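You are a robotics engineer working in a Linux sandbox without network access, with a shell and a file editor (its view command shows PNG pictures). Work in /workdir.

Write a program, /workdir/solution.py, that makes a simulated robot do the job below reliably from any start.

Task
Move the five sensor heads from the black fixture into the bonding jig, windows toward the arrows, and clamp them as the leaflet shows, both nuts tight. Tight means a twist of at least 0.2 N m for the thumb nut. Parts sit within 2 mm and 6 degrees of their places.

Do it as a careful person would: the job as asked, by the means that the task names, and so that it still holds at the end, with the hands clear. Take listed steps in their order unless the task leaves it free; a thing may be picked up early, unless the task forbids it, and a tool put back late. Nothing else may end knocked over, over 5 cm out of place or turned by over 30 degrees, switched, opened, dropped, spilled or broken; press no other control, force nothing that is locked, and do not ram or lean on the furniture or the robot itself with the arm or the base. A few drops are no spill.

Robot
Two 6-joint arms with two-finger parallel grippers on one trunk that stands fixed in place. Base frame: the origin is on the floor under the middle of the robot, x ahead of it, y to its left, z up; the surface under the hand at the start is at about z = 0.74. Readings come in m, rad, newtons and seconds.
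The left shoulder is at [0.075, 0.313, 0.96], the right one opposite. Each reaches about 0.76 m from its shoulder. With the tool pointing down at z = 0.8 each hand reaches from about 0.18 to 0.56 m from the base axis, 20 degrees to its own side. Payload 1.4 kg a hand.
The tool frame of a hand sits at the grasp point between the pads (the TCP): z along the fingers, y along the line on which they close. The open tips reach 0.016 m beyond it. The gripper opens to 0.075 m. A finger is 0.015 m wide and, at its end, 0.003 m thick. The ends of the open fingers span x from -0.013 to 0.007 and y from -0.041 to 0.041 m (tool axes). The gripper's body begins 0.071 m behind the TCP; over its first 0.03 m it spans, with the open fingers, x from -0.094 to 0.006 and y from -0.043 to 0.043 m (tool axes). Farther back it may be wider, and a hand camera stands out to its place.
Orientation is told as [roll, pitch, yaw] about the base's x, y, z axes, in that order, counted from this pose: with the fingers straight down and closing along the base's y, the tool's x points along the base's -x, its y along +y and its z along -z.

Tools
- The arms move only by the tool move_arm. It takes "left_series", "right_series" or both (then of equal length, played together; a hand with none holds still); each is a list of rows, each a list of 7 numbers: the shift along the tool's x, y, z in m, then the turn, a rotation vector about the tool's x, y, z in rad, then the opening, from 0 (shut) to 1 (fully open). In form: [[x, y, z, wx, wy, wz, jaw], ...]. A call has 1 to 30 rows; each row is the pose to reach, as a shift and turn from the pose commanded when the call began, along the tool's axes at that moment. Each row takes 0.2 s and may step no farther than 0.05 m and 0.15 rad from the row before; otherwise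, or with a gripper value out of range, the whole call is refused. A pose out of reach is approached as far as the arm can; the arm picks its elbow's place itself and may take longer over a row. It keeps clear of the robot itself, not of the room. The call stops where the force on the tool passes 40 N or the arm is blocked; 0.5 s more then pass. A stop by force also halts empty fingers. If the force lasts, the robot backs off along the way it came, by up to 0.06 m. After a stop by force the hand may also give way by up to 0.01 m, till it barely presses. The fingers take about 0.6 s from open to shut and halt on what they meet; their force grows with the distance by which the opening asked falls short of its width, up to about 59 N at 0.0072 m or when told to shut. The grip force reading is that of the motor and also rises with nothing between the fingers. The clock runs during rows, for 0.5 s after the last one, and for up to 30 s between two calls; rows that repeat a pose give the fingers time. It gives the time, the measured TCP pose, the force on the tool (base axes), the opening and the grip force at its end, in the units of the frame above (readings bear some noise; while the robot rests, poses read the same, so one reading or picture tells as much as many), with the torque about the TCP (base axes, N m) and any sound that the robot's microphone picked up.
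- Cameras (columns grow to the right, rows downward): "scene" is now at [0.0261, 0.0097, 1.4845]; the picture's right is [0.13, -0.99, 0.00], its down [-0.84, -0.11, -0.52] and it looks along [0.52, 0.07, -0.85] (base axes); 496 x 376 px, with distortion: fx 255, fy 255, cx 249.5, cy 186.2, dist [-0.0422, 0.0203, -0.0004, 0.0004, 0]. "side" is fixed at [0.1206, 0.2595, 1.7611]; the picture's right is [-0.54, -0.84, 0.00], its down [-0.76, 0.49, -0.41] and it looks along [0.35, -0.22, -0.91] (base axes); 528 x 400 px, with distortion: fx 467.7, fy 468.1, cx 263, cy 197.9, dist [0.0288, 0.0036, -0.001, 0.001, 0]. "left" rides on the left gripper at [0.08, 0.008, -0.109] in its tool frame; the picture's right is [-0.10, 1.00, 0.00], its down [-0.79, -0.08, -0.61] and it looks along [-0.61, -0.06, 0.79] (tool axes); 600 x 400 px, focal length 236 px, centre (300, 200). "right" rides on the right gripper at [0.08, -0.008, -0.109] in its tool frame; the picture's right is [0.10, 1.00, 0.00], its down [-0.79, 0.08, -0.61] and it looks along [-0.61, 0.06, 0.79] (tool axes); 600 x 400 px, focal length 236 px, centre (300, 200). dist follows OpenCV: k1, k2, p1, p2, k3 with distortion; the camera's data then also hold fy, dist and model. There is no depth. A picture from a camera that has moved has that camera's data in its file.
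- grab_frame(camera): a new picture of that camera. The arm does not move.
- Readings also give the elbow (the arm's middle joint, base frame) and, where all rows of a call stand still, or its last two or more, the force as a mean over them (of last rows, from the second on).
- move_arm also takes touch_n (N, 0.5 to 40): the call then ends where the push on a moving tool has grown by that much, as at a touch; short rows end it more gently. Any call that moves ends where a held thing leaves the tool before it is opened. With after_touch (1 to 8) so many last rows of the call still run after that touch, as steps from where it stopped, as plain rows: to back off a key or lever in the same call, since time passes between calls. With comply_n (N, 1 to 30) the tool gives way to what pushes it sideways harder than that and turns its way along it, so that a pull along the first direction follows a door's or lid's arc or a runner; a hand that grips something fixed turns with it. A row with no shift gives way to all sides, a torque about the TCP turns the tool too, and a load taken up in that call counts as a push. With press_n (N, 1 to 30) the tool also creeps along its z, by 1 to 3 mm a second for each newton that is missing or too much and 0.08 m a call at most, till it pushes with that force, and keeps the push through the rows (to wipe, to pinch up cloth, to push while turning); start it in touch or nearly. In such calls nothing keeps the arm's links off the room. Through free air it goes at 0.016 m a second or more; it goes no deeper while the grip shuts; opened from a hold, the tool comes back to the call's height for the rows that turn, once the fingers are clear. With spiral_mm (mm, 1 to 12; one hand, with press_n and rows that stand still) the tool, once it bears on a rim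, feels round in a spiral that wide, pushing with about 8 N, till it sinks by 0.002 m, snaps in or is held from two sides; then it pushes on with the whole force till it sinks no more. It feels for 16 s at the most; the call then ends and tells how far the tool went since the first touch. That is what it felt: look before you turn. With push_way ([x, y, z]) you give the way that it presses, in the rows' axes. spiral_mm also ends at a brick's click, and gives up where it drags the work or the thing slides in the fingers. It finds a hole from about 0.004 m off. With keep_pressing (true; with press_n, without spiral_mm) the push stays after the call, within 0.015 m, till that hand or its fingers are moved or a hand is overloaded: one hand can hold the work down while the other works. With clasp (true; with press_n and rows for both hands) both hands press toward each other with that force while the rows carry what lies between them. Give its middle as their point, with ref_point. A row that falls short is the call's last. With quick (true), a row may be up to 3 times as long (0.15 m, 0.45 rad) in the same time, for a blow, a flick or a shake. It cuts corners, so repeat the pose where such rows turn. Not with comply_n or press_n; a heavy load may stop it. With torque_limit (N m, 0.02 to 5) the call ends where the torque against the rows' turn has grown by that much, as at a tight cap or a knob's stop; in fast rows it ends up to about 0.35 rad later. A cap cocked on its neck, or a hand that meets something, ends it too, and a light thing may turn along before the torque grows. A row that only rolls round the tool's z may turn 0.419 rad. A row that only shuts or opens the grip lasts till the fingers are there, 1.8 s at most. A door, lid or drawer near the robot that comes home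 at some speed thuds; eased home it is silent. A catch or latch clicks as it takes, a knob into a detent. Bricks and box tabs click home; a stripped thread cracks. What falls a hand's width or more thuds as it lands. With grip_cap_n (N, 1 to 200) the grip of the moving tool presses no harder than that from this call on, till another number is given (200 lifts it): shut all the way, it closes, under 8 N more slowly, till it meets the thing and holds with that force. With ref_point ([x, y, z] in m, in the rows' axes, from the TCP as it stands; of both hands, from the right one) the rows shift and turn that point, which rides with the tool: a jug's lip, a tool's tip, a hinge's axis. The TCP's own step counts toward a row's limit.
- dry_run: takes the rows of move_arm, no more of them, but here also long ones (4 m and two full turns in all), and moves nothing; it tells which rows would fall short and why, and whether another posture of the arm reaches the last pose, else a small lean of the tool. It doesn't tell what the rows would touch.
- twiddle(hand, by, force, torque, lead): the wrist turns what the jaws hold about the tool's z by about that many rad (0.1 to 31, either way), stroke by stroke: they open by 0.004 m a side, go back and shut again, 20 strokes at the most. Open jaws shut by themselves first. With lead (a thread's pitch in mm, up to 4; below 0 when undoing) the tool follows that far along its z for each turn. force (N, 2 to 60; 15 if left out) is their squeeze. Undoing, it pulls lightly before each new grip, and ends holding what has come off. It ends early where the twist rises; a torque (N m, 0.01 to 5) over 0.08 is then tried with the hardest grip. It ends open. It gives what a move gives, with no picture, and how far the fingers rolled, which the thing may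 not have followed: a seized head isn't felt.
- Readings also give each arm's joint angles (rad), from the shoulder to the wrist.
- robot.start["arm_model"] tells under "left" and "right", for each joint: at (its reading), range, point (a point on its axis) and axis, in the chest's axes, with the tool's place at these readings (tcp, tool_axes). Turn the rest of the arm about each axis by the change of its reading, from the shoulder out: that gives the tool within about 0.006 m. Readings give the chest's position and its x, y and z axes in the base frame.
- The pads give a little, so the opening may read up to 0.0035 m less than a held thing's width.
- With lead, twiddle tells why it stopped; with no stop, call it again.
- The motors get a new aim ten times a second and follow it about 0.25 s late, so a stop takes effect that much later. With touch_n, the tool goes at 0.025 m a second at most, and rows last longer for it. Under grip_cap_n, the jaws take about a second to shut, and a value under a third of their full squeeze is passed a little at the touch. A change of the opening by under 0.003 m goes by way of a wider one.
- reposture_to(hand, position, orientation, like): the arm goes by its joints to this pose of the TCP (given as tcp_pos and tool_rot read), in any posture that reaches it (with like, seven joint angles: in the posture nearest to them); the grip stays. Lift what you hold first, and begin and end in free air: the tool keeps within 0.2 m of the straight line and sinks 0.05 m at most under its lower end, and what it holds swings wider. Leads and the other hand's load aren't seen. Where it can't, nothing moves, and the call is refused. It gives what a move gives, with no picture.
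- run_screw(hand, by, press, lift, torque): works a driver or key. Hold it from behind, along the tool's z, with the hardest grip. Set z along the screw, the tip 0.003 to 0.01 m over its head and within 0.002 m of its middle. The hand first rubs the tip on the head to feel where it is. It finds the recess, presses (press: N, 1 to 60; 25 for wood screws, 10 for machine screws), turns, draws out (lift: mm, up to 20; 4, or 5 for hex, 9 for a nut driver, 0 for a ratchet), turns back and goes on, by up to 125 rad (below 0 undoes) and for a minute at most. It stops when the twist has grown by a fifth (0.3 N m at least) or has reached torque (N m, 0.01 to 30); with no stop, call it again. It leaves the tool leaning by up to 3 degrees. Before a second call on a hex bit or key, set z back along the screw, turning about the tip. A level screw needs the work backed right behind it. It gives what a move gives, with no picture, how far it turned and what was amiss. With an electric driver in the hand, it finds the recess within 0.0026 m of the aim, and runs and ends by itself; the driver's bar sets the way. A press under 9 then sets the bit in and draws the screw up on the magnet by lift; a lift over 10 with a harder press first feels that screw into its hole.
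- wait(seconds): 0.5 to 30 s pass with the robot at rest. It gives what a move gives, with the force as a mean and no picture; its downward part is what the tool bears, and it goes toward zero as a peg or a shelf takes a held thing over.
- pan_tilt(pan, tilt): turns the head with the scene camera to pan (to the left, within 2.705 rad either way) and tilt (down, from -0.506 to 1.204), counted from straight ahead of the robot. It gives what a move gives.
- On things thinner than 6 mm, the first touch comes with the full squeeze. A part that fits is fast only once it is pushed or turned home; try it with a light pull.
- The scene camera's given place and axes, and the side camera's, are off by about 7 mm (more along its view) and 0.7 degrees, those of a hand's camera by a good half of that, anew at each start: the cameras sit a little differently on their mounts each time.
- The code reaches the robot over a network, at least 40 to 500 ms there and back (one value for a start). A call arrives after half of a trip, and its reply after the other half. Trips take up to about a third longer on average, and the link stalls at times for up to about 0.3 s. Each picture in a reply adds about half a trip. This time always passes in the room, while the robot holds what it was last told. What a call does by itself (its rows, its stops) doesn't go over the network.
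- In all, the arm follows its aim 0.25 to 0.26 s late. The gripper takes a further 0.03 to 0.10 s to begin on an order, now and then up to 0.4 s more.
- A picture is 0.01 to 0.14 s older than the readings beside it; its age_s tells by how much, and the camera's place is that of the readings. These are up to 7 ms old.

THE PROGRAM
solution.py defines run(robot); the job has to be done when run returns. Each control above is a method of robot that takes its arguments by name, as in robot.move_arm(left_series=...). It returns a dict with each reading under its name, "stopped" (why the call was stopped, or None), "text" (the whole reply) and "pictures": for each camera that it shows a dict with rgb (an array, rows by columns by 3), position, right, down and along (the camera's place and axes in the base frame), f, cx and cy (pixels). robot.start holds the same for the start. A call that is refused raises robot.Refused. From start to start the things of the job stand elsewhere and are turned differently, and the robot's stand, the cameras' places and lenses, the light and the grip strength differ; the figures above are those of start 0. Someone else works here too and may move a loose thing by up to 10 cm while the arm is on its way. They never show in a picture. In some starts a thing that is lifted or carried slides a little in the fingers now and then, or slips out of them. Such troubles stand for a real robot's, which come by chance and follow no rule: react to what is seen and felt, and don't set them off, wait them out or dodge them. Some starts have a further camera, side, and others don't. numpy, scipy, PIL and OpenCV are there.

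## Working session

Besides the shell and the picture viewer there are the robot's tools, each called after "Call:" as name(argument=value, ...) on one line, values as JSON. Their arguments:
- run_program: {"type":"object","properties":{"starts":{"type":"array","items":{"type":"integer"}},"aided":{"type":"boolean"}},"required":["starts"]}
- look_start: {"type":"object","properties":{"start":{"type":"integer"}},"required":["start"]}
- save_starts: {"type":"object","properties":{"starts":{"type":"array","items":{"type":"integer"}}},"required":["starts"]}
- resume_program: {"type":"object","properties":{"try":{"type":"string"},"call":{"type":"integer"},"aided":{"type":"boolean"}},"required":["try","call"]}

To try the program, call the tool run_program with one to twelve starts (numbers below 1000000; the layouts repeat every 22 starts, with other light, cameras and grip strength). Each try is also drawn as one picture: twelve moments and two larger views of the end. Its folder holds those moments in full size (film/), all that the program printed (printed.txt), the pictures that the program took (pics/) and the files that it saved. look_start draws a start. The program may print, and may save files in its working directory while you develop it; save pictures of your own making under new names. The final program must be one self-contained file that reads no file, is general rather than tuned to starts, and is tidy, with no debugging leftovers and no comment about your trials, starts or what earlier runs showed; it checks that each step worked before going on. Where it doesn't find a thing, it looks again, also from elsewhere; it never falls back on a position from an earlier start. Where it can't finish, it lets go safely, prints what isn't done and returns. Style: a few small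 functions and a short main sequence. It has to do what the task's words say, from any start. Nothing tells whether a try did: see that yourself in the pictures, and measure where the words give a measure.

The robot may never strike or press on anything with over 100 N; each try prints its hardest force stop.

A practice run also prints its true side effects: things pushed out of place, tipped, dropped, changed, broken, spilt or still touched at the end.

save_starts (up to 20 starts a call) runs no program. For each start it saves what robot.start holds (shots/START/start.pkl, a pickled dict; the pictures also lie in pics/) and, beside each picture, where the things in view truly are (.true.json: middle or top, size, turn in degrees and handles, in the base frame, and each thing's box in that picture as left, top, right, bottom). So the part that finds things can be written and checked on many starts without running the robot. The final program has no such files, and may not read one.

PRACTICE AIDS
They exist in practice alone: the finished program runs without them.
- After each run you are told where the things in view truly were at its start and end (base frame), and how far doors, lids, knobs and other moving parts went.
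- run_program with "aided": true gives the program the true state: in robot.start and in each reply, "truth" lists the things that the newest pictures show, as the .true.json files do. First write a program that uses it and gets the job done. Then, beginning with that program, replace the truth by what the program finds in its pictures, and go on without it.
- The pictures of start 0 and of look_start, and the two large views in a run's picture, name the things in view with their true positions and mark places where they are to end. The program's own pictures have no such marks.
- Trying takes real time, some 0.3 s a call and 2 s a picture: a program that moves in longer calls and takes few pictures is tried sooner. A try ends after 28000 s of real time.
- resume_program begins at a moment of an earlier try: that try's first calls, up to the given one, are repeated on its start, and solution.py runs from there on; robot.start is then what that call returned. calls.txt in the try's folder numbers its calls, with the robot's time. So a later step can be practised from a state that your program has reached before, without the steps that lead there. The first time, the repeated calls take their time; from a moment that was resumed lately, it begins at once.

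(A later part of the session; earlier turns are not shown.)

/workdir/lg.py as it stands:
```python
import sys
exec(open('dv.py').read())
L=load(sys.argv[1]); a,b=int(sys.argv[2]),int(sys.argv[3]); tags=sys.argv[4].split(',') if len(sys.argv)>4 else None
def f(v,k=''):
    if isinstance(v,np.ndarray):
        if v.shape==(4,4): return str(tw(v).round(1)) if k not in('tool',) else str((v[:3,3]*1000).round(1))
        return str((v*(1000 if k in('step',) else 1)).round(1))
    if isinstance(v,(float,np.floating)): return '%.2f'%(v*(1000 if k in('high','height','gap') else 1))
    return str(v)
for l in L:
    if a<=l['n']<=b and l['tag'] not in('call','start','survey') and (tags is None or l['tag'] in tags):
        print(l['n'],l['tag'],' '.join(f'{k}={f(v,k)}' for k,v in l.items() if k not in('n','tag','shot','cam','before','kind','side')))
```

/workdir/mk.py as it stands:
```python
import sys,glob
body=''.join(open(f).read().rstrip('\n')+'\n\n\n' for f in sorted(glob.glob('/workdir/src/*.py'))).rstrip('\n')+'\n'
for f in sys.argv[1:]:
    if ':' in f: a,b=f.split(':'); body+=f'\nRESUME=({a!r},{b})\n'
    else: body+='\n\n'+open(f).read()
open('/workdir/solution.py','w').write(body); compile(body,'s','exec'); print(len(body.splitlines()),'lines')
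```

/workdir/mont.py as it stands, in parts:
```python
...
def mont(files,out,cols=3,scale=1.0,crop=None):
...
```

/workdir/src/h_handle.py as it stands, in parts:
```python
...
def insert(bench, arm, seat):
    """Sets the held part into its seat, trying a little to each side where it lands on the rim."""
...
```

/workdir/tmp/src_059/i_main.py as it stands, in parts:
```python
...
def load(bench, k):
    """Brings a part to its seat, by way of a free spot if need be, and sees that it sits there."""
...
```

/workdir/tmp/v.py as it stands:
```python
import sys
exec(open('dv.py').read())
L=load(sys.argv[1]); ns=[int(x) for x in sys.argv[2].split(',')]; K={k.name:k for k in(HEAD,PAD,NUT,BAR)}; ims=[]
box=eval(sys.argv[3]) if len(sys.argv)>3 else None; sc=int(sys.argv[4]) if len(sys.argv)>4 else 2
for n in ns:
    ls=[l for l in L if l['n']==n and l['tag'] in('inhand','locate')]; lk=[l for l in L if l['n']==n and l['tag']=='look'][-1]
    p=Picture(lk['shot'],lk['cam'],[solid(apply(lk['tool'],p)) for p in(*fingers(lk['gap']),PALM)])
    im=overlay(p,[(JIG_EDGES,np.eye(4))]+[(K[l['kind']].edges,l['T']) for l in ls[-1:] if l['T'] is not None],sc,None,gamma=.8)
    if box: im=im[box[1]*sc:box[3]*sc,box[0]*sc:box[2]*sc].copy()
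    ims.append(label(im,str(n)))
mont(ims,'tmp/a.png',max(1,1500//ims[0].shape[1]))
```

View /workdir/runs/059_start147/film.png

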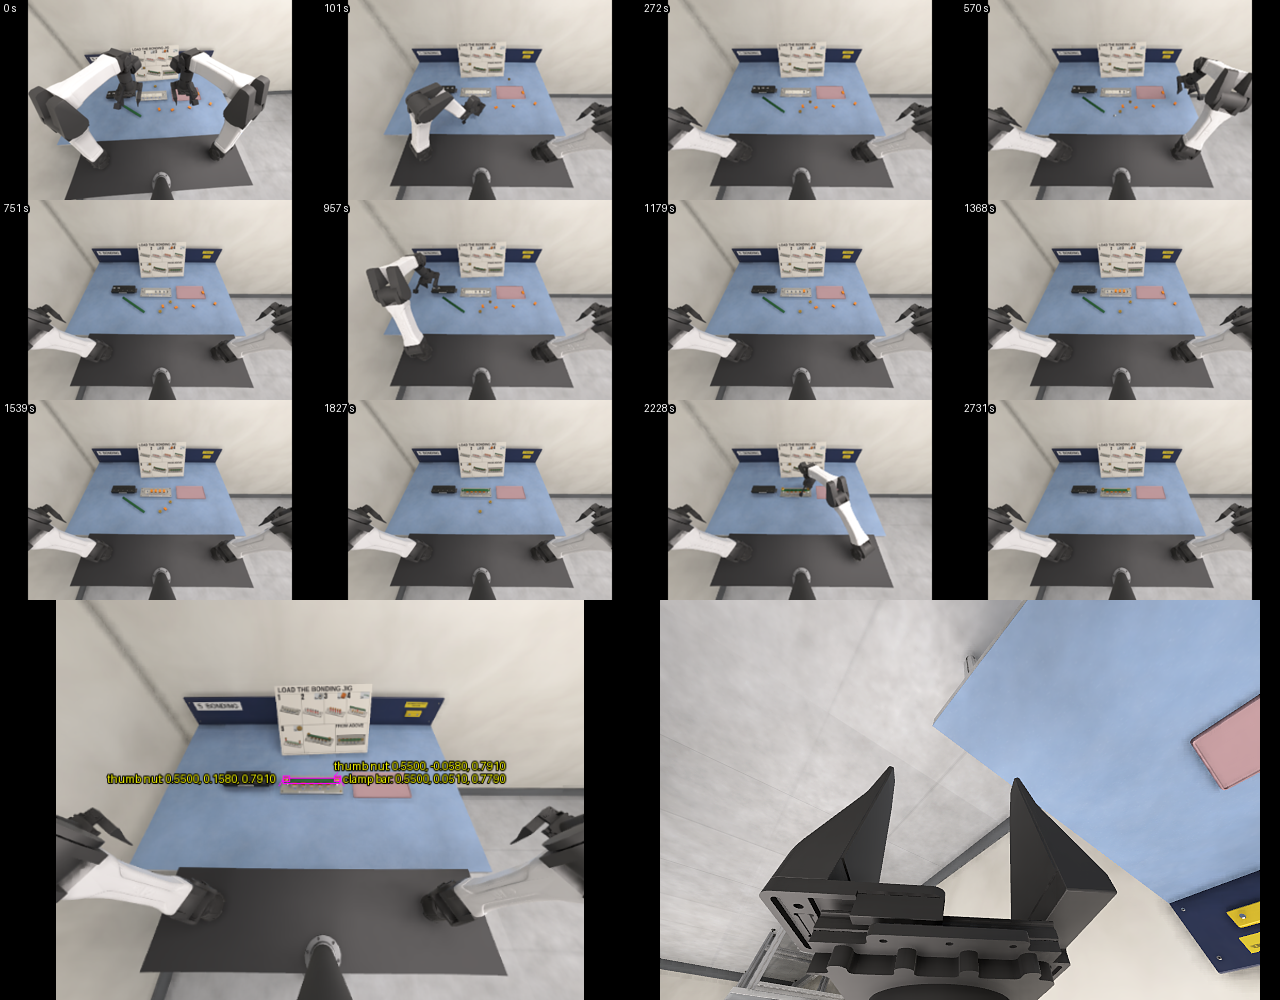

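```bash
cd /workdir && python3 - <<'EOF'
import glob,cv2,re,sys
sys.path.insert(0,'/workdir'); from mont import mont
ims=[]
for d in sorted(glob.glob('runs/059_*')):
    f=max((p for p in glob.glob(d+'/pics/*.png') if 'left' in p[-9:] or 'right' in p[-10:]),key=lambda p:int(re.findall(r'/(\d+)_\w+\.png',p)[-1]))
    im=cv2.imread(f)[0:260,100:500].copy(); cv2.putText(im,d[-3:],(5,18),0,.6,(0,0,255),2); ims.append(im)
mont(ims,'tmp/a.png',4)
EOF
```

```text
(no output)
```

View /workdir/tmp/a.png

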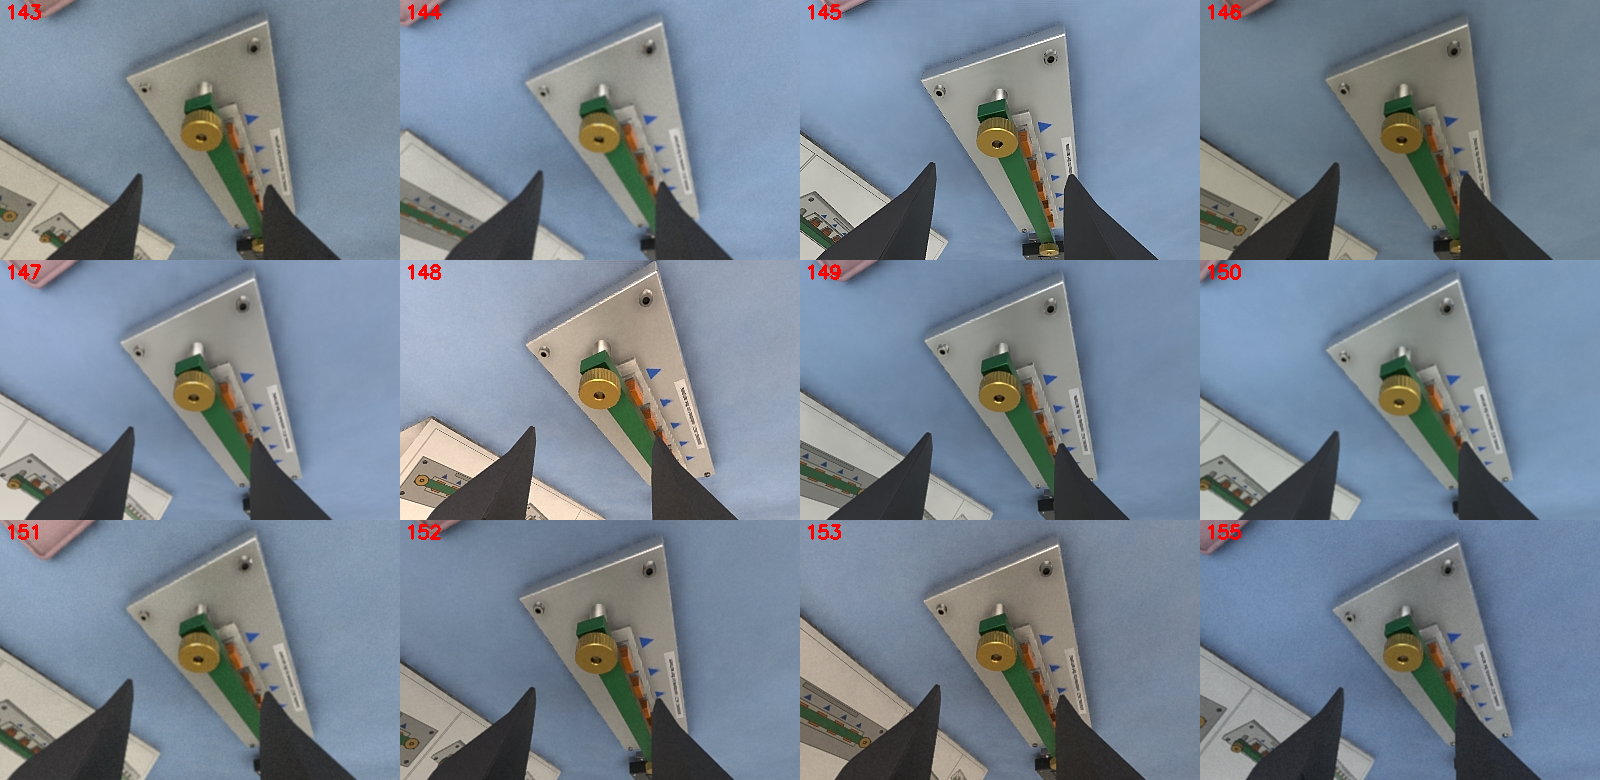

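```bash
cd /workdir && python3 mk.py harness.py
```

```text
1701 lines
```

Call:
run_program(starts=[147,152,162,169,177,184,191,158,166,171,180,189], aided=false)

```text
start 147: the program ran to its end; ended at 2857 s after 1420 calls; force stops 0; side effects: none; picture: runs/060_start147/film.png
truly, at the start (base frame, m): sensor head middle [0.57, 0.413, 0.779], turned -90.0 degrees; pressure pad middle [0.44, -0.444, 0.745], turned 139.0 degrees; sensor head middle [0.57, 0.374, 0.779], turned -90.0 degrees; pressure pad middle [0.549, -0.364, 0.749], turned 7.0 degrees; sensor head middle [0.57, 0.335, 0.779], turned -90.0 degrees; pressure pad middle [0.416, -0.26, 0.745], turned 54.0 degrees; sensor head middle [0.57, 0.296, 0.779], turned -90.0 degrees; pressure pad middle [0.402, -0.117, 0.745], turned 118.0 degrees; sensor head middle [0.57, 0.257, 0.779], turned -90.0 degrees; pressure pad middle [0.413, -0.011, 0.745], turned -166.0 degrees; clamp bar middle [0.428, 0.233, 0.745], turned 55.0 degrees; thumb nut middle [0.658, 0.014, 0.747], turned 16.0 degrees; thumb nut middle [0.707, -0.265, 0.747], turned 114.0 degrees; kitting tray middle [0.555, -0.255, 0.744], turned -90.0 degrees
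truly, at the end (base frame, m): sensor head middle [0.55, 0.122, 0.761], turned 0.0 degrees; pressure pad middle [0.55, 0.122, 0.767], turned -180.0 degrees; sensor head middle [0.55, 0.05, 0.761], turned 0.0 degrees; pressure pad middle [0.55, 0.086, 0.767], turned 0.0 degrees; sensor head middle [0.55, 0.014, 0.761], turned 0.0 degrees; pressure pad middle [0.55, 0.05, 0.767], turned 0.0 degrees; sensor head middle [0.55, 0.086, 0.761], turned 0.0 degrees; pressure pad middle [0.55, 0.014, 0.767], turned 180.0 degrees; sensor head middle [0.55, -0.022, 0.761], turned 0.0 degrees; pressure pad middle [0.55, -0.022, 0.767], turned -180.0 degrees; clamp bar middle [0.55, 0.051, 0.779], turned -90.0 degrees; thumb nut middle [0.55, -0.058, 0.791], turned -66.0 degrees; thumb nut middle [0.55, 0.158, 0.791], turned 117.0 degrees
T 170 the fingers did not shut on the sensor head
T 197 the fingers did not shut on the sensor head
T 295 the sensor head is not where it was
T 322 the sensor head is not where it was
T 397 the sensor head is not where it was
T 882 the right arm stopped: stopped in row 10 (right hand): the held thing 
T 895 STRAY thumb nut [ -47.5 -110.4    0.     0.     0.    30. ] False
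T 977 the right hand does not come to its aim
T 1262 the thumb nut is not where it was
T 1269 the thumb nut is not where it was
Done: five sensor heads are clamped in the jig, and both nuts are tight.

start 152: the program ran to its end; ended at 2308 s after 1066 calls; force stops 0; side effects: none; picture: runs/060_start152/film.png
truly, at the start (base frame, m): sensor head middle [0.52, 0.413, 0.779], turned -90.0 degrees; pressure pad middle [0.415, -0.03, 0.745], turned -151.0 degrees; sensor head middle [0.52, 0.374, 0.779], turned -90.0 degrees; pressure pad middle [0.587, -0.106, 0.745], turned -14.0 degrees; sensor head middle [0.52, 0.335, 0.779], turned -90.0 degrees; pressure pad middle [0.318, -0.089, 0.745], turned -93.0 degrees; sensor head middle [0.52, 0.296, 0.779], turned -90.0 degrees; pressure pad middle [0.633, -0.151, 0.745], turned 166.0 degrees; sensor head middle [0.52, 0.257, 0.779], turned -90.0 degrees; pressure pad middle [0.538, -0.203, 0.749], turned 64.0 degrees; clamp bar middle [0.61, 0.117, 0.745], turned -81.0 degrees; thumb nut middle [0.524, -0.337, 0.751], turned 24.0 degrees; thumb nut middle [0.299, -0.329, 0.747], turned 78.0 degrees; kitting tray middle [0.505, -0.255, 0.744], turned -90.0 degrees
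truly, at the end (base frame, m): sensor head middle [0.5, 0.122, 0.761], turned 0.0 degrees; pressure pad middle [0.5, -0.022, 0.767], turned 180.0 degrees; sensor head middle [0.5, 0.086, 0.761], turned 0.0 degrees; pressure pad middle [0.5, 0.05, 0.767], turned 0.0 degrees; sensor head middle [0.5, 0.05, 0.761], turned 0.0 degrees; pressure pad middle [0.5, 0.014, 0.767], turned 0.0 degrees; sensor head middle [0.5, 0.014, 0.761], turned 0.0 degrees; pressure pad middle [0.5, 0.122, 0.767], turned 180.0 degrees; sensor head middle [0.5, -0.022, 0.761], turned 0.0 degrees; pressure pad middle [0.5, 0.086, 0.767], turned 0.0 degrees; clamp bar middle [0.501, 0.049, 0.779], turned -90.0 degrees; thumb nut middle [0.5, 0.158, 0.791], turned 62.0 degrees; thumb nut middle [0.5, -0.058, 0.791], turned 46.0 degrees
Done: five sensor heads are clamped in the jig, and both nuts are tight.

start 162: the program ran to its end; ended at 2314 s after 1159 calls; force stops 0; side effects: none; picture: runs/060_start162/film.png
truly, at the start (base frame, m): sensor head middle [0.57, 0.363, 0.779], turned -90.0 degrees; pressure pad middle [0.454, 0.044, 0.745], turned 177.0 degrees; sensor head middle [0.57, 0.324, 0.779], turned -90.0 degrees; pressure pad middle [0.45, -0.073, 0.745], turned 167.0 degrees; sensor head middle [0.57, 0.285, 0.779], turned -90.0 degrees; pressure pad middle [0.707, -0.119, 0.745], turned 0.0 degrees; sensor head middle [0.57, 0.246, 0.779], turned -90.0 degrees; pressure pad middle [0.374, -0.405, 0.745], turned 7.0 degrees; sensor head middle [0.57, 0.207, 0.779], turned -90.0 degrees; pressure pad middle [0.388, -0.151, 0.745], turned 178.0 degrees; clamp bar middle [0.632, 0.133, 0.745], turned -93.0 degrees; thumb nut middle [0.506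, -0.301, 0.751], turned 40.0 degrees; thumb nut middle [0.711, -0.218, 0.747], turned -130.0 degrees; kitting tray middle [0.554, -0.278, 0.744], turned -93.0 degrees
truly, at the end (base frame, m): sensor head middle [0.55, 0.072, 0.761], turned 0.0 degrees; pressure pad middle [0.55, -0.036, 0.767], turned -180.0 degrees; sensor head middle [0.55, 0.036, 0.761], turned 0.0 degrees; pressure pad middle [0.55, -0.072, 0.767], turned 180.0 degrees; sensor head middle [0.55, 0.0, 0.761], turned 0.0 degrees; pressure pad middle [0.55, 0.0, 0.767], turned 0.0 degrees; sensor head middle [0.55, -0.036, 0.761], turned 0.0 degrees; pressure pad middle [0.55, 0.072, 0.767], turned 0.0 degrees; sensor head middle [0.55, -0.072, 0.761], turned 0.0 degrees; pressure pad middle [0.55, 0.036, 0.767], turned -180.0 degrees; clamp bar middle [0.549, -0.001, 0.779], turned -90.0 degrees; thumb nut middle [0.55, 0.108, 0.791], turned 79.0 degrees; thumb nut middle [0.55, -0.108, 0.791], turned -160.0 degrees
Done: five sensor heads are clamped in the jig, and both nuts are tight.

start 169: the program ran to its end; ended at 2110 s after 1026 calls; force stops 0; side effects: none; picture: runs/060_start169/film.png
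truly, at the start (base frame, m): sensor head middle [0.57, 0.413, 0.779], turned -90.0 degrees; pressure pad middle [0.44, -0.444, 0.745], turned 139.0 degrees; sensor head middle [0.57, 0.374, 0.779], turned -90.0 degrees; pressure pad middle [0.549, -0.364, 0.749], turned 7.0 degrees; sensor head middle [0.57, 0.335, 0.779], turned -90.0 degrees; pressure pad middle [0.416, -0.26, 0.745], turned 54.0 degrees; sensor head middle [0.57, 0.296, 0.779], turned -90.0 degrees; pressure pad middle [0.402, -0.117, 0.745], turned 119.0 degrees; sensor head middle [0.57, 0.257, 0.779], turned -90.0 degrees; pressure pad middle [0.413, -0.01, 0.745], turned -166.0 degrees; clamp bar middle [0.428, 0.233, 0.745], turned 55.0 degrees; thumb nut middle [0.658, 0.014, 0.747], turned 16.0 degrees; thumb nut middle [0.707, -0.264, 0.747], turned 114.0 degrees; kitting tray middle [0.555, -0.255, 0.744], turned -90.0 degrees
truly, at the end (base frame, m): sensor head middle [0.55, 0.122, 0.761], turned 0.0 degrees; pressure pad middle [0.55, 0.123, 0.767], turned -180.0 degrees; sensor head middle [0.55, 0.086, 0.761], turned 0.0 degrees; pressure pad middle [0.55, 0.086, 0.767], turned 0.0 degrees; sensor head middle [0.55, 0.05, 0.761], turned 0.0 degrees; pressure pad middle [0.55, 0.05, 0.767], turned 0.0 degrees; sensor head middle [0.55, 0.014, 0.761], turned 0.0 degrees; pressure pad middle [0.55, 0.015, 0.767], turned -180.0 degrees; sensor head middle [0.55, -0.022, 0.761], turned 0.0 degrees; pressure pad middle [0.55, -0.022, 0.767], turned 179.0 degrees; clamp bar middle [0.55, 0.051, 0.779], turned -90.0 degrees; thumb nut middle [0.55, 0.158, 0.791], turned 35.0 degrees; thumb nut middle [0.55, -0.058, 0.791], turned 118.0 degrees
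T 40 the thumb nut is not where it was
T 45 not all parts are within easy reach
Done: five sensor heads are clamped in the jig, and both nuts are tight.

start 177: the program ran to its end; ended at 2376 s after 1195 calls; force stops 0; side effects: none; picture: runs/060_start177/film.png
truly, at the start (base frame, m): sensor head middle [0.57, 0.363, 0.779], turned -90.0 degrees; pressure pad middle [0.44, 0.002, 0.745], turned -19.0 degrees; sensor head middle [0.57, 0.324, 0.779], turned -90.0 degrees; pressure pad middle [0.704, -0.029, 0.745], turned -81.0 degrees; sensor head middle [0.57, 0.285, 0.779], turned -90.0 degrees; pressure pad middle [0.461, -0.247, 0.745], turned 63.0 degrees; sensor head middle [0.57, 0.246, 0.779], turned -90.0 degrees; pressure pad middle [0.545, -0.223, 0.749], turned 83.0 degrees; sensor head middle [0.57, 0.207, 0.779], turned -90.0 degrees; pressure pad middle [0.56, -0.366, 0.749], turned -46.0 degrees; clamp bar middle [0.648, 0.038, 0.745], turned -85.0 degrees; thumb nut middle [0.661, -0.126, 0.747], turned 128.0 degrees; thumb nut middle [0.384, -0.114, 0.747], turned -159.0 degrees; kitting tray middle [0.575, -0.321, 0.744], turned -92.0 degrees
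truly, at the end (base frame, m): sensor head middle [0.55, 0.072, 0.761], turned 0.0 degrees; pressure pad middle [0.55, -0.072, 0.767], turned 0.0 degrees; sensor head middle [0.55, 0.036, 0.761], turned 0.0 degrees; pressure pad middle [0.55, -0.036, 0.767], turned 0.0 degrees; sensor head middle [0.55, 0.0, 0.761], turned 0.0 degrees; pressure pad middle [0.55, 0.037, 0.767], turned 1.0 degrees; sensor head middle [0.55, -0.036, 0.761], turned 0.0 degrees; pressure pad middle [0.55, 0.0, 0.767], turned 1.0 degrees; sensor head middle [0.55, -0.072, 0.761], turned 0.0 degrees; pressure pad middle [0.55, 0.073, 0.767], turned 0.0 degrees; clamp bar middle [0.549, 0.001, 0.779], turned -90.0 degrees; thumb nut middle [0.55, 0.108, 0.791], turned 149.0 degrees; thumb nut middle [0.55, -0.108, 0.791], turned 147.0 degrees
T 356 the pressure pad is not where it was
T 375 STRAY sensor head [ -0.2  34.2   4.4 -10.7   1.1  -1.6] True
Done: five sensor heads are clamped in the jig, and both nuts are tight.

start 184: the program ran to its end; ended at 2687 s after 1151 calls; force stops 0; side effects: none; picture: runs/060_start184/film.png
truly, at the start (base frame, m): sensor head middle [0.57, 0.363, 0.779], turned -90.0 degrees; pressure pad middle [0.454, 0.044, 0.745], turned 177.0 degrees; sensor head middle [0.57, 0.324, 0.779], turned -90.0 degrees; pressure pad middle [0.45, -0.073, 0.745], turned 167.0 degrees; sensor head middle [0.57, 0.285, 0.779], turned -90.0 degrees; pressure pad middle [0.707, -0.119, 0.745], turned 0.0 degrees; sensor head middle [0.57, 0.246, 0.779], turned -90.0 degrees; pressure pad middle [0.374, -0.405, 0.745], turned 7.0 degrees; sensor head middle [0.57, 0.207, 0.779], turned -90.0 degrees; pressure pad middle [0.388, -0.151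, 0.745], turned 178.0 degrees; clamp bar middle [0.632, 0.133, 0.745], turned -93.0 degrees; thumb nut middle [0.506, -0.301, 0.751], turned 40.0 degrees; thumb nut middle [0.711, -0.218, 0.747], turned -130.0 degrees
truly, at the end (base frame, m): sensor head middle [0.55, 0.072, 0.761], turned 0.0 degrees; pressure pad middle [0.55, 0.0, 0.767], turned -180.0 degrees; sensor head middle [0.55, 0.036, 0.761], turned 0.0 degrees; pressure pad middle [0.55, -0.072, 0.767], turned -180.0 degrees; sensor head middle [0.55, 0.0, 0.761], turned 0.0 degrees; pressure pad middle [0.55, -0.036, 0.767], turned 0.0 degrees; sensor head middle [0.55, -0.036, 0.761], turned 0.0 degrees; pressure pad middle [0.55, 0.072, 0.767], turned 0.0 degrees; sensor head middle [0.55, -0.072, 0.761], turned 0.0 degrees; pressure pad middle [0.55, 0.036, 0.767], turned 180.0 degrees; clamp bar middle [0.549, 0.0, 0.779], turned -90.0 degrees; thumb nut middle [0.55, 0.108, 0.791], turned 76.0 degrees; thumb nut middle [0.55, -0.108, 0.791], turned -174.0 degrees
Done: five sensor heads are clamped in the jig, and both nuts are tight.

start 191: the program ran to its end; ended at 2328 s after 1059 calls; force stops 0; side effects: none; picture: runs/060_start191/film.png
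truly, at the start (base frame, m): sensor head middle [0.57, 0.413, 0.779], turned -90.0 degrees; pressure pad middle [0.44, -0.444, 0.745], turned 139.0 degrees; sensor head middle [0.57, 0.374, 0.779], turned -90.0 degrees; pressure pad middle [0.549, -0.364, 0.749], turned 7.0 degrees; sensor head middle [0.57, 0.335, 0.779], turned -90.0 degrees; pressure pad middle [0.416, -0.26, 0.745], turned 54.0 degrees; sensor head middle [0.57, 0.296, 0.779], turned -90.0 degrees; pressure pad middle [0.402, -0.117, 0.745], turned 119.0 degrees; sensor head middle [0.57, 0.257, 0.779], turned -90.0 degrees; pressure pad middle [0.413, -0.01, 0.745], turned -166.0 degrees; clamp bar middle [0.428, 0.233, 0.745], turned 55.0 degrees; thumb nut middle [0.658, 0.014, 0.747], turned 16.0 degrees; thumb nut middle [0.707, -0.264, 0.747], turned 114.0 degrees; kitting tray middle [0.555, -0.255, 0.744], turned -90.0 degrees
truly, at the end (base frame, m): sensor head middle [0.55, 0.122, 0.761], turned 0.0 degrees; pressure pad middle [0.55, 0.122, 0.767], turned -180.0 degrees; sensor head middle [0.55, 0.086, 0.761], turned 0.0 degrees; pressure pad middle [0.55, 0.086, 0.767], turned 0.0 degrees; sensor head middle [0.55, 0.05, 0.761], turned 0.0 degrees; pressure pad middle [0.55, 0.05, 0.767], turned 0.0 degrees; sensor head middle [0.55, 0.014, 0.761], turned 0.0 degrees; pressure pad middle [0.55, 0.014, 0.767], turned -180.0 degrees; sensor head middle [0.55, -0.022, 0.761], turned 0.0 degrees; pressure pad middle [0.55, -0.022, 0.767], turned 180.0 degrees; clamp bar middle [0.549, 0.051, 0.779], turned -90.0 degrees; thumb nut middle [0.55, -0.058, 0.791], turned -53.0 degrees; thumb nut middle [0.55, 0.158, 0.791], turned 158.0 degrees
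Done: five sensor heads are clamped in the jig, and both nuts are tight.

start 158: the program ran to its end; ended at 2014 s after 950 calls; force stops 0; side effects: none; picture: runs/060_start158/film.png
truly, at the start (base frame, m): sensor head middle [0.52, 0.513, 0.779], turned -90.0 degrees; pressure pad middle [0.694, -0.198, 0.745], turned -131.0 degrees; sensor head middle [0.52, 0.474, 0.779], turned -90.0 degrees; pressure pad middle [0.403, 0.237, 0.745], turned 153.0 degrees; sensor head middle [0.52, 0.435, 0.779], turned -90.0 degrees; pressure pad middle [0.485, -0.132, 0.749], turned -157.0 degrees; sensor head middle [0.52, 0.396, 0.779], turned -90.0 degrees; pressure pad middle [0.462, -0.097, 0.749], turned -75.0 degrees; sensor head middle [0.52, 0.357, 0.779], turned -90.0 degrees; pressure pad middle [0.423, -0.06, 0.749], turned -151.0 degrees; clamp bar middle [0.579, 0.062, 0.745], turned -91.0 degrees; thumb nut middle [0.411, -0.013, 0.751], turned 110.0 degrees; thumb nut middle [0.355, -0.04, 0.751], turned 137.0 degrees; kitting tray middle [0.387, -0.073, 0.744], turned -57.0 degrees
truly, at the end (base frame, m): sensor head middle [0.5, 0.222, 0.761], turned 0.0 degrees; pressure pad middle [0.5, 0.078, 0.767], turned 0.0 degrees; sensor head middle [0.5, 0.186, 0.761], turned 0.0 degrees; pressure pad middle [0.5, 0.114, 0.767], turned 180.0 degrees; sensor head middle [0.5, 0.15, 0.761], turned 0.0 degrees; pressure pad middle [0.5, 0.222, 0.767], turned 180.0 degrees; sensor head middle [0.5, 0.114, 0.761], turned 0.0 degrees; pressure pad middle [0.5, 0.186, 0.767], turned -1.0 degrees; sensor head middle [0.5, 0.078, 0.761], turned 0.0 degrees; pressure pad middle [0.5, 0.15, 0.767], turned 180.0 degrees; clamp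 bar middle [0.499, 0.151, 0.779], turned -90.0 degrees; thumb nut middle [0.5, 0.042, 0.791], turned 31.0 degrees; thumb nut middle [0.5, 0.258, 0.791], turned 166.0 degrees
Done: five sensor heads are clamped in the jig, and both nuts are tight.

start 166: the program ran to its end; ended at 2320 s after 1014 calls; force stops 0; side effects: none; picture: runs/060_start166/film.png
truly, at the start (base frame, m): sensor head middle [0.52, 0.413, 0.779], turned -90.0 degrees; pressure pad middle [0.361, 0.028, 0.745], turned 15.0 degrees; sensor head middle [0.52, 0.374, 0.779], turned -90.0 degrees; pressure pad middle [0.582, -0.062, 0.745], turned -137.0 degrees; sensor head middle [0.52, 0.335, 0.779], turned -90.0 degrees; pressure pad middle [0.575, -0.346, 0.749], turned -150.0 degrees; sensor head middle [0.52, 0.296, 0.779], turned -90.0 degrees; pressure pad middle [0.673, -0.153, 0.745], turned -138.0 degrees; sensor head middle [0.52, 0.257, 0.779], turned -90.0 degrees; pressure pad middle [0.365, -0.083, 0.745], turned 21.0 degrees; clamp bar middle [0.631, 0.018, 0.745], turned -87.0 degrees; thumb nut middle [0.304, -0.155, 0.747], turned 136.0 degrees; thumb nut middle [0.463, -0.437, 0.747], turned -81.0 degrees; kitting tray middle [0.526, -0.263, 0.744], turned -90.0 degrees
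truly, at the end (base frame, m): sensor head middle [0.5, 0.122, 0.761], turned 0.0 degrees; pressure pad middle [0.5, 0.014, 0.767], turned 0.0 degrees; sensor head middle [0.5, 0.086, 0.761], turned 0.0 degrees; pressure pad middle [0.5, 0.086, 0.767], turned 180.0 degrees; sensor head middle [0.5, 0.05, 0.761], turned 0.0 degrees; pressure pad middle [0.5, 0.122, 0.767], turned 180.0 degrees; sensor head middle [0.5, 0.014, 0.761], turned 0.0 degrees; pressure pad middle [0.5, -0.022, 0.767], turned 180.0 degrees; sensor head middle [0.5, -0.022, 0.761], turned 0.0 degrees; pressure pad middle [0.5, 0.05, 0.767], turned -1.0 degrees; clamp bar middle [0.5, 0.051, 0.779], turned -90.0 degrees; thumb nut middle [0.5, -0.058, 0.791], turned 65.0 degrees; thumb nut middle [0.5, 0.158, 0.791], turned -26.0 degrees
Done: five sensor heads are clamped in the jig, and both nuts are tight.

start 171: the program ran to its end; ended at 1992 s after 986 calls; force stops 0; side effects: none; picture: runs/060_start171/film.png
truly, at the start (base frame, m): sensor head middle [0.52, 0.413, 0.779], turned -90.0 degrees; pressure pad middle [0.372, 0.107, 0.745], turned -169.0 degrees; sensor head middle [0.52, 0.374, 0.779], turned -90.0 degrees; pressure pad middle [0.661, -0.153, 0.745], turned 16.0 degrees; sensor head middle [0.52, 0.335, 0.779], turned -90.0 degrees; pressure pad middle [0.343, -0.099, 0.745], turned 165.0 degrees; sensor head middle [0.52, 0.296, 0.779], turned -90.0 degrees; pressure pad middle [0.319, -0.286, 0.745], turned 55.0 degrees; sensor head middle [0.52, 0.257, 0.779], turned -90.0 degrees; pressure pad middle [0.397, -0.052, 0.745], turned -159.0 degrees; clamp bar middle [0.61, 0.142, 0.745], turned -97.0 degrees; thumb nut middle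 [0.462, -0.28, 0.751], turned -90.0 degrees; thumb nut middle [0.634, -0.084, 0.747], turned -48.0 degrees; kitting tray middle [0.505, -0.255, 0.744], turned -90.0 degrees
truly, at the end (base frame, m): sensor head middle [0.5, 0.122, 0.761], turned 0.0 degrees; pressure pad middle [0.5, 0.014, 0.767], turned 180.0 degrees; sensor head middle [0.5, 0.086, 0.761], turned 0.0 degrees; pressure pad middle [0.5, 0.086, 0.767], turned 0.0 degrees; sensor head middle [0.5, 0.05, 0.761], turned 0.0 degrees; pressure pad middle [0.5, 0.05, 0.767], turned 180.0 degrees; sensor head middle [0.5, 0.014, 0.761], turned 0.0 degrees; pressure pad middle [0.5, 0.122, 0.767], turned 0.0 degrees; sensor head middle [0.5, -0.022, 0.761], turned 0.0 degrees; pressure pad middle [0.5, -0.022, 0.767], turned 180.0 degrees; clamp bar middle [0.499, 0.049, 0.779], turned -90.0 degrees; thumb nut middle [0.5, -0.058, 0.791], turned -96.0 degrees; thumb nut middle [0.5, 0.158, 0.791], turned -25.0 degrees
Done: five sensor heads are clamped in the jig, and both nuts are tight.

start 180: the program ran to its end; ended at 2380 s after 979 calls; force stops 0; side effects: none; picture: runs/060_start180/film.png
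truly, at the start (base frame, m): sensor head middle [0.52, 0.513, 0.779], turned -90.0 degrees; pressure pad middle [0.694, -0.198, 0.745], turned -131.0 degrees; sensor head middle [0.52, 0.474, 0.779], turned -90.0 degrees; pressure pad middle [0.403, 0.237, 0.745], turned 153.0 degrees; sensor head middle [0.52, 0.435, 0.779], turned -90.0 degrees; pressure pad middle [0.485, -0.132, 0.749], turned -157.0 degrees; sensor head middle [0.52, 0.396, 0.779], turned -90.0 degrees; pressure pad middle [0.462, -0.097, 0.749], turned -75.0 degrees; sensor head middle [0.52, 0.357, 0.779], turned -90.0 degrees; pressure pad middle [0.423, -0.06, 0.749], turned -151.0 degrees; clamp bar middle [0.579, 0.062, 0.745], turned -91.0 degrees; thumb nut middle [0.411, -0.013, 0.751], turned 110.0 degrees; thumb nut middle [0.355, -0.04, 0.751], turned 137.0 degrees; kitting tray middle [0.387, -0.073, 0.744], turned -57.0 degrees
truly, at the end (base frame, m): sensor head middle [0.5, 0.222, 0.761], turned 0.0 degrees; pressure pad middle [0.5, 0.078, 0.767], turned 0.0 degrees; sensor head middle [0.5, 0.186, 0.761], turned 0.0 degrees; pressure pad middle [0.5, 0.114, 0.767], turned -180.0 degrees; sensor head middle [0.5, 0.15, 0.761], turned 0.0 degrees; pressure pad middle [0.5, 0.222, 0.767], turned -180.0 degrees; sensor head middle [0.5, 0.114, 0.761], turned 0.0 degrees; pressure pad middle [0.5, 0.186, 0.767], turned 0.0 degrees; sensor head middle [0.5, 0.078, 0.761], turned 0.0 degrees; pressure pad middle [0.5, 0.15, 0.767], turned -180.0 degrees; clamp bar middle [0.501, 0.151, 0.779], turned -90.0 degrees; thumb nut middle [0.5, 0.042, 0.791], turned 32.0 degrees; thumb nut middle [0.5, 0.258, 0.791], turned 159.0 degrees
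T 66 the pressure pad is not where it was
T 66 not all parts are within easy reach
Done: five sensor heads are clamped in the jig, and both nuts are tight.

start 189: the program ran to its end; ended at 2450 s after 1023 calls; force stops 0; side effects: none; picture: runs/060_start189/film.png
truly, at the start (base frame, m): sensor head middle [0.52, 0.463, 0.779], turned -90.0 degrees; pressure pad middle [0.356, 0.081, 0.745], turned -117.0 degrees; sensor head middle [0.52, 0.424, 0.779], turned -90.0 degrees; pressure pad middle [0.638, -0.152, 0.745], turned -143.0 degrees; sensor head middle [0.52, 0.385, 0.779], turned -90.0 degrees; pressure pad middle [0.608, -0.014, 0.745], turned 9.0 degrees; sensor head middle [0.52, 0.346, 0.779], turned -90.0 degrees; pressure pad middle [0.339, 0.002, 0.745], turned 39.0 degrees; sensor head middle [0.52, 0.307, 0.779], turned -90.0 degrees; pressure pad middle [0.628, -0.075, 0.745], turned 124.0 degrees; clamp bar middle [0.617, 0.212, 0.745], turned 69.0 degrees; thumb nut middle [0.622, 0.066, 0.747], turned 80.0 degrees; thumb nut middle [0.353, -0.165, 0.747], turned 141.0 degrees; kitting tray middle [0.505, -0.205, 0.744], turned -90.0 degrees
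truly, at the end (base frame, m): sensor head middle [0.5, 0.172, 0.761], turned 0.0 degrees; pressure pad middle [0.5, 0.064, 0.767], turned 0.0 degrees; sensor head middle [0.5, 0.136, 0.761], turned 0.0 degrees; pressure pad middle [0.5, 0.172, 0.767], turned 180.0 degrees; sensor head middle [0.5, 0.1, 0.761], turned 0.0 degrees; pressure pad middle [0.5, 0.1, 0.767], turned 180.0 degrees; sensor head middle [0.5, 0.064, 0.761], turned 0.0 degrees; pressure pad middle [0.5, 0.028, 0.767], turned 0.0 degrees; sensor head middle [0.5, 0.028, 0.761], turned 0.0 degrees; pressure pad middle [0.5, 0.136, 0.767], turned -180.0 degrees; clamp bar middle [0.5, 0.101, 0.779], turned -90.0 degrees; thumb nut middle [0.5, -0.008, 0.791], turned 9.0 degrees; thumb nut middle [0.5, 0.208, 0.791], turned -173.0 degrees
Done: five sensor heads are clamped in the jig, and both nuts are tight.
```

```bash
cd /workdir && cp tmp/solution_059.py solution.py
```

```text
(no output)
```

```bash
cd /workdir && python3 - <<'EOF'
import pickle,glob
import numpy as np
for d in sorted(glob.glob('/workdir/runs/060_*')):
    L=pickle.load(open(d+'/log.pkl','rb')); seq=[]; out=[]; fmax=0
    for l in L:
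        if l['tag']=='call' and 'left_force' in l['r']: fmax=max(fmax,*(np.linalg.norm(l['r'][s+'_force']) for s in ('left','right')))
        if l['tag']=='twist': seq.append(l['torque'])
        if l['tag']=='tight':
            if l['tight']: out.append('free %.2f last %s z %.1f'%(np.median(seq),' '.join('%.2f'%t for t in seq[-3:]),l['T'][2,3]*1000))
            seq=[]
    print(d[-3:],' | '.join(out),'Fmax %.0f'%fmax)
EOF
for a in "156 171" "184 198" "284 296" "312 323" "386 398" "1255 1275"; do echo == $a; python3 lg.py 060_start147 $a plan,trouble,shut,depth,locate,leaning,look 2>&1 | cut -c1-150 | tail -9; done
```

```text
147 free 0.09 last 0.23 0.45 0.65 z 31.5 | free 0.56 last 0.56 z 31.6 Fmax 12
152 free 0.09 last 0.16 0.33 0.61 z 31.1 | free 0.10 last 0.17 0.30 0.58 z 31.5 Fmax 12
158 free 0.09 last 0.18 0.40 0.62 z 30.9 | free 0.09 last 0.24 0.51 0.67 z 31.1 Fmax 12
162 free 0.11 last 0.16 0.32 0.54 z 31.6 | free 0.10 last 0.23 0.43 0.56 z 31.5 Fmax 13
166 free 0.11 last 0.25 0.51 0.56 z 31.2 | free 0.09 last 0.19 0.44 0.60 z 31.7 Fmax 12
169 free 0.09 last 0.17 0.38 0.63 z 31.1 | free 0.27 last 0.27 0.45 0.68 z 31.5 Fmax 13
171 free 0.11 last 0.29 0.52 0.73 z 30.5 | free 0.09 last 0.17 0.36 0.57 z 31.5 Fmax 13
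177 free 0.08 last 0.22 0.49 0.61 z 31.4 | free 0.11 last 0.17 0.31 0.58 z 32.0 Fmax 13
180 free 0.09 last 0.25 0.42 0.67 z 31.0 | free 0.11 last 0.28 0.50 0.65 z 31.3 Fmax 13
184 free 0.11 last 0.51 0.52 0.69 z 31.4 | free 0.35 last 0.24 0.47 0.69 z 31.8 Fmax 13
189 free 0.09 last 0.17 0.38 0.61 z 31.2 | free 0.18 last 0.19 0.44 0.66 z 31.6 Fmax 12
191 free 0.09 last 0.26 0.41 0.64 z 31.4 | free 0.11 last 0.27 0.50 0.74 z 31.2 Fmax 13
== 156 171
164 locate T=[ 21.3 246.8  22.2  -0.   -0.  -91. ] share=0.94
167 look tool=[ 16.  249.4  42.3] gap=25.90 fixed=False share=0.57 count=116
167 locate T=[ 18.5 247.9  21.8   0.   -0.  -90.2] share=0.90
167 depth high=-2.24 miss=[ 0.3  1.  -2.5 -0.3 -0.2  0.4]
169 look tool=[ 16.6 250.   44.3] gap=25.90 fixed=False share=0.59 count=121
169 locate T=[ 19.1 246.2  22.1  -0.   -0.  -90.5] share=0.93
169 depth high=-0.62 miss=[-1.2  0.7 -0.   0.  -0.2  0.6]
170 shut gap=14.50 force=31.50
170 trouble why=the fingers did not shut on the sensor head
== 184 198
192 locate T=[ 18.7 246.9  22.   -0.   -0.  -90. ] share=0.93
194 look tool=[ 18.4 249.5  43.3] gap=25.90 fixed=True share=0.62 count=138
194 locate T=[ 20.9 245.8  22.2  -0.   -0.  -90.9] share=0.94
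194 depth high=-1.69 miss=[-1.5  1.  -1.1 -0.3 -0.5 -0.5]
196 look tool=[ 16.2 249.6  44. ] gap=25.90 fixed=False share=0.59 count=133
196 locate T=[ 18.9 244.8  22.1  -0.   -0.  -90.9] share=0.95
196 depth high=-0.85 miss=[-2.1  1.2  0.2 -0.6 -0.4 -0.3]
197 shut gap=14.60 force=31.50
197 trouble why=the fingers did not shut on the sensor head
== 284 296
287 look tool=[-6.7 -4.9 78.8] gap=74.70 fixed=True share=0.90 count=323
287 locate T=[-0.3  0.1  3.8 -0.   0.  -0.5] share=0.81
292 look tool=[ 19.2 358.6 120.4] gap=74.70 fixed=False share=1.00 count=14
292 locate T=[ 20.1 366.9  22.3   0.   -0.  -88.4] share=0.78
292 plan what=sensor head at=[ 22.6 368.2  22.2   0.    0.  -88.4] arm=left grip=y0 l20  c1.1 to=[ 0.  36.   3.8  0.   0.   0. ] cost=2.01
295 look tool=[ 26.5 373.9  58.7] gap=25.60 fixed=True share=0.76 count=85
295 leaning flat=0.48 better=0.49 tilt=6.13
295 locate T=[ 20.4 380.2  22.   -0.   -0.  -91.6] share=0.48
295 trouble why=the sensor head is not where it was
== 312 323
313 look tool=[-7.8 -6.2 77.8] gap=74.90 fixed=True share=0.91 count=326
313 locate T=[ 0.2  0.   3.3 -0.   0.  -1.4] share=0.84
319 look tool=[ 17.6 358.1 117.6] gap=74.90 fixed=False share=1.00 count=15
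319 locate T=[ 20.  366.6  22.3   0.   -0.  -88.9] share=0.79
319 plan what=sensor head at=[ 22.6 368.2  22.2   0.    0.  -88.9] arm=left grip=y0 l20  c1.1 to=[ 0.  36.   3.8  0.   0.   0. ] cost=2.58
322 look tool=[ 26.8 372.1  59.6] gap=25.10 fixed=True share=0.75 count=92
322 leaning flat=0.50 better=0.50 tilt=1.37
322 locate T=[ 20.8 379.6  21.9  -0.   -0.  -88.3] share=0.50
322 trouble why=the sensor head is not where it was
== 386 398
389 look tool=[-7.3 30.8 76.7] gap=75.00 fixed=True share=0.89 count=310
389 locate T=[-0.3 35.9  3.8 -0.   0.  -2.4] share=0.87
394 look tool=[ 16.4 357.6 120.4] gap=75.00 fixed=False share=1.00 count=15
394 locate T=[ 20.3 366.4  22.3   0.   -0.  -89. ] share=0.79
394 plan what=sensor head at=[ 22.6 368.2  22.2   0.    0.  -89. ] arm=left grip=y0 l15  c1.1 to=[ 0.  72.   3.8  0.   0.   0. ] cost=1.68
397 look tool=[ 26.6 371.9  57.5] gap=25.20 fixed=False share=0.74 count=26
397 leaning flat=0.34 better=0.52 tilt=14.77
397 locate T=[ 19.6 382.9  21.6   0.   -0.  -88.3] share=0.42
397 trouble why=the sensor head is not where it was
== 1255 1275
1267 look tool=[ 17.4 104.2  85.3] gap=75.00 fixed=True share=0.76 count=102
1267 locate T=[  0.9 108.2  36.7  -0.   -0.   77.4] share=0.80
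1269 look tool=[  6.9 105.5  76.6] gap=39.00 fixed=True share=0.81 count=80
1269 leaning flat=0.30 better=0.77 tilt=3.82
1269 locate T=[  0.5 108.7  37.    0.   -0.   68.1] share=0.30
1269 trouble why=the thumb nut is not where it was
1272 look tool=[ 7.8 96.8 96.9] gap=75.00 fixed=False share=0.59 count=121
1274 look tool=[ 18.9 107.6  87.8] gap=75.00 fixed=True share=0.73 count=101
1274 locate T=[  0.4 107.8  37.   -0.   -0.   72.7] share=0.81
```

```bash
cd /workdir && python3 - <<'EOF'
import pickle,glob
import numpy as np
rows=[]; gaps=[]
for d in sorted(sum((glob.glob(f'/workdir/runs/{r}_*') for r in ('038','047','056','060')),[])):
    try: L=pickle.load(open(d+'/log.pkl','rb'))
    except Exception as e: continue
    what=None
    for i,l in enumerate(L):
        if l['tag']=='plan': what=l['what']
        if l['tag']=='shut' and what=='sensor head': gaps.append(round(l['gap']*1000))
        if l['tag']=='leaning' and l['flat']<{'thumb nut':.42}.get(l['kind'],.56) and l['better']>.45 and l['kind']!='sensor head':
            T=L[i+1]['T']; rows.append((l['kind'],round(l['flat'],2),round(l['better'],2),round(l['tilt']),d[-12:],l['n'],(T[:3,3]*1000).round().astype(int).tolist()))
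import collections
print(sorted(collections.Counter(gaps).items()))
seen=set()
for r in sorted(rows):
    k=(r[0],r[4],r[6][0]//20,r[6][1]//20)
    if k not in seen: print(*r); seen.add(k)
EOF
python3 tmp/v.py 060_start147 295,322,397,1269 '(150,20,450,240)' 2
```

```text
[(12, 263), (14, 2), (15, 1), (19, 4), (20, 22)]
pressure pad 0.37 0.66 14 /038_start96 124 [132, -69, -11]
pressure pad 0.41 0.47 19 /038_start96 1045 [-43, -298, -8]
pressure pad 0.41 0.96 11 060_start177 76 [156, -28, -14]
pressure pad 0.42 0.49 1 056_start133 836 [114, -127, -12]
pressure pad 0.42 0.66 13 /038_start96 1386 [112, -81, -12]
pressure pad 0.44 0.5 15 /038_start89 747 [113, -126, -12]
pressure pad 0.47 0.5 14 047_start121 625 [36, -404, -8]
pressure pad 0.5 0.65 1 /038_start96 944 [121, -81, -9]
pressure pad 0.55 0.57 8 /038_start96 1023 [118, -78, -12]
thumb nut 0.29 0.73 3 060_start147 1262 [1, 109, 37]
thumb nut 0.34 0.83 4 038_start104 790 [1, 109, 37]
thumb nut 0.34 0.86 17 /038_start97 693 [26, -474, -10]
thumb nut 0.39 0.84 1 /038_start88 975 [0, -108, 32]
thumb nut 0.41 0.82 0 060_start162 1113 [0, -108, 32]
```

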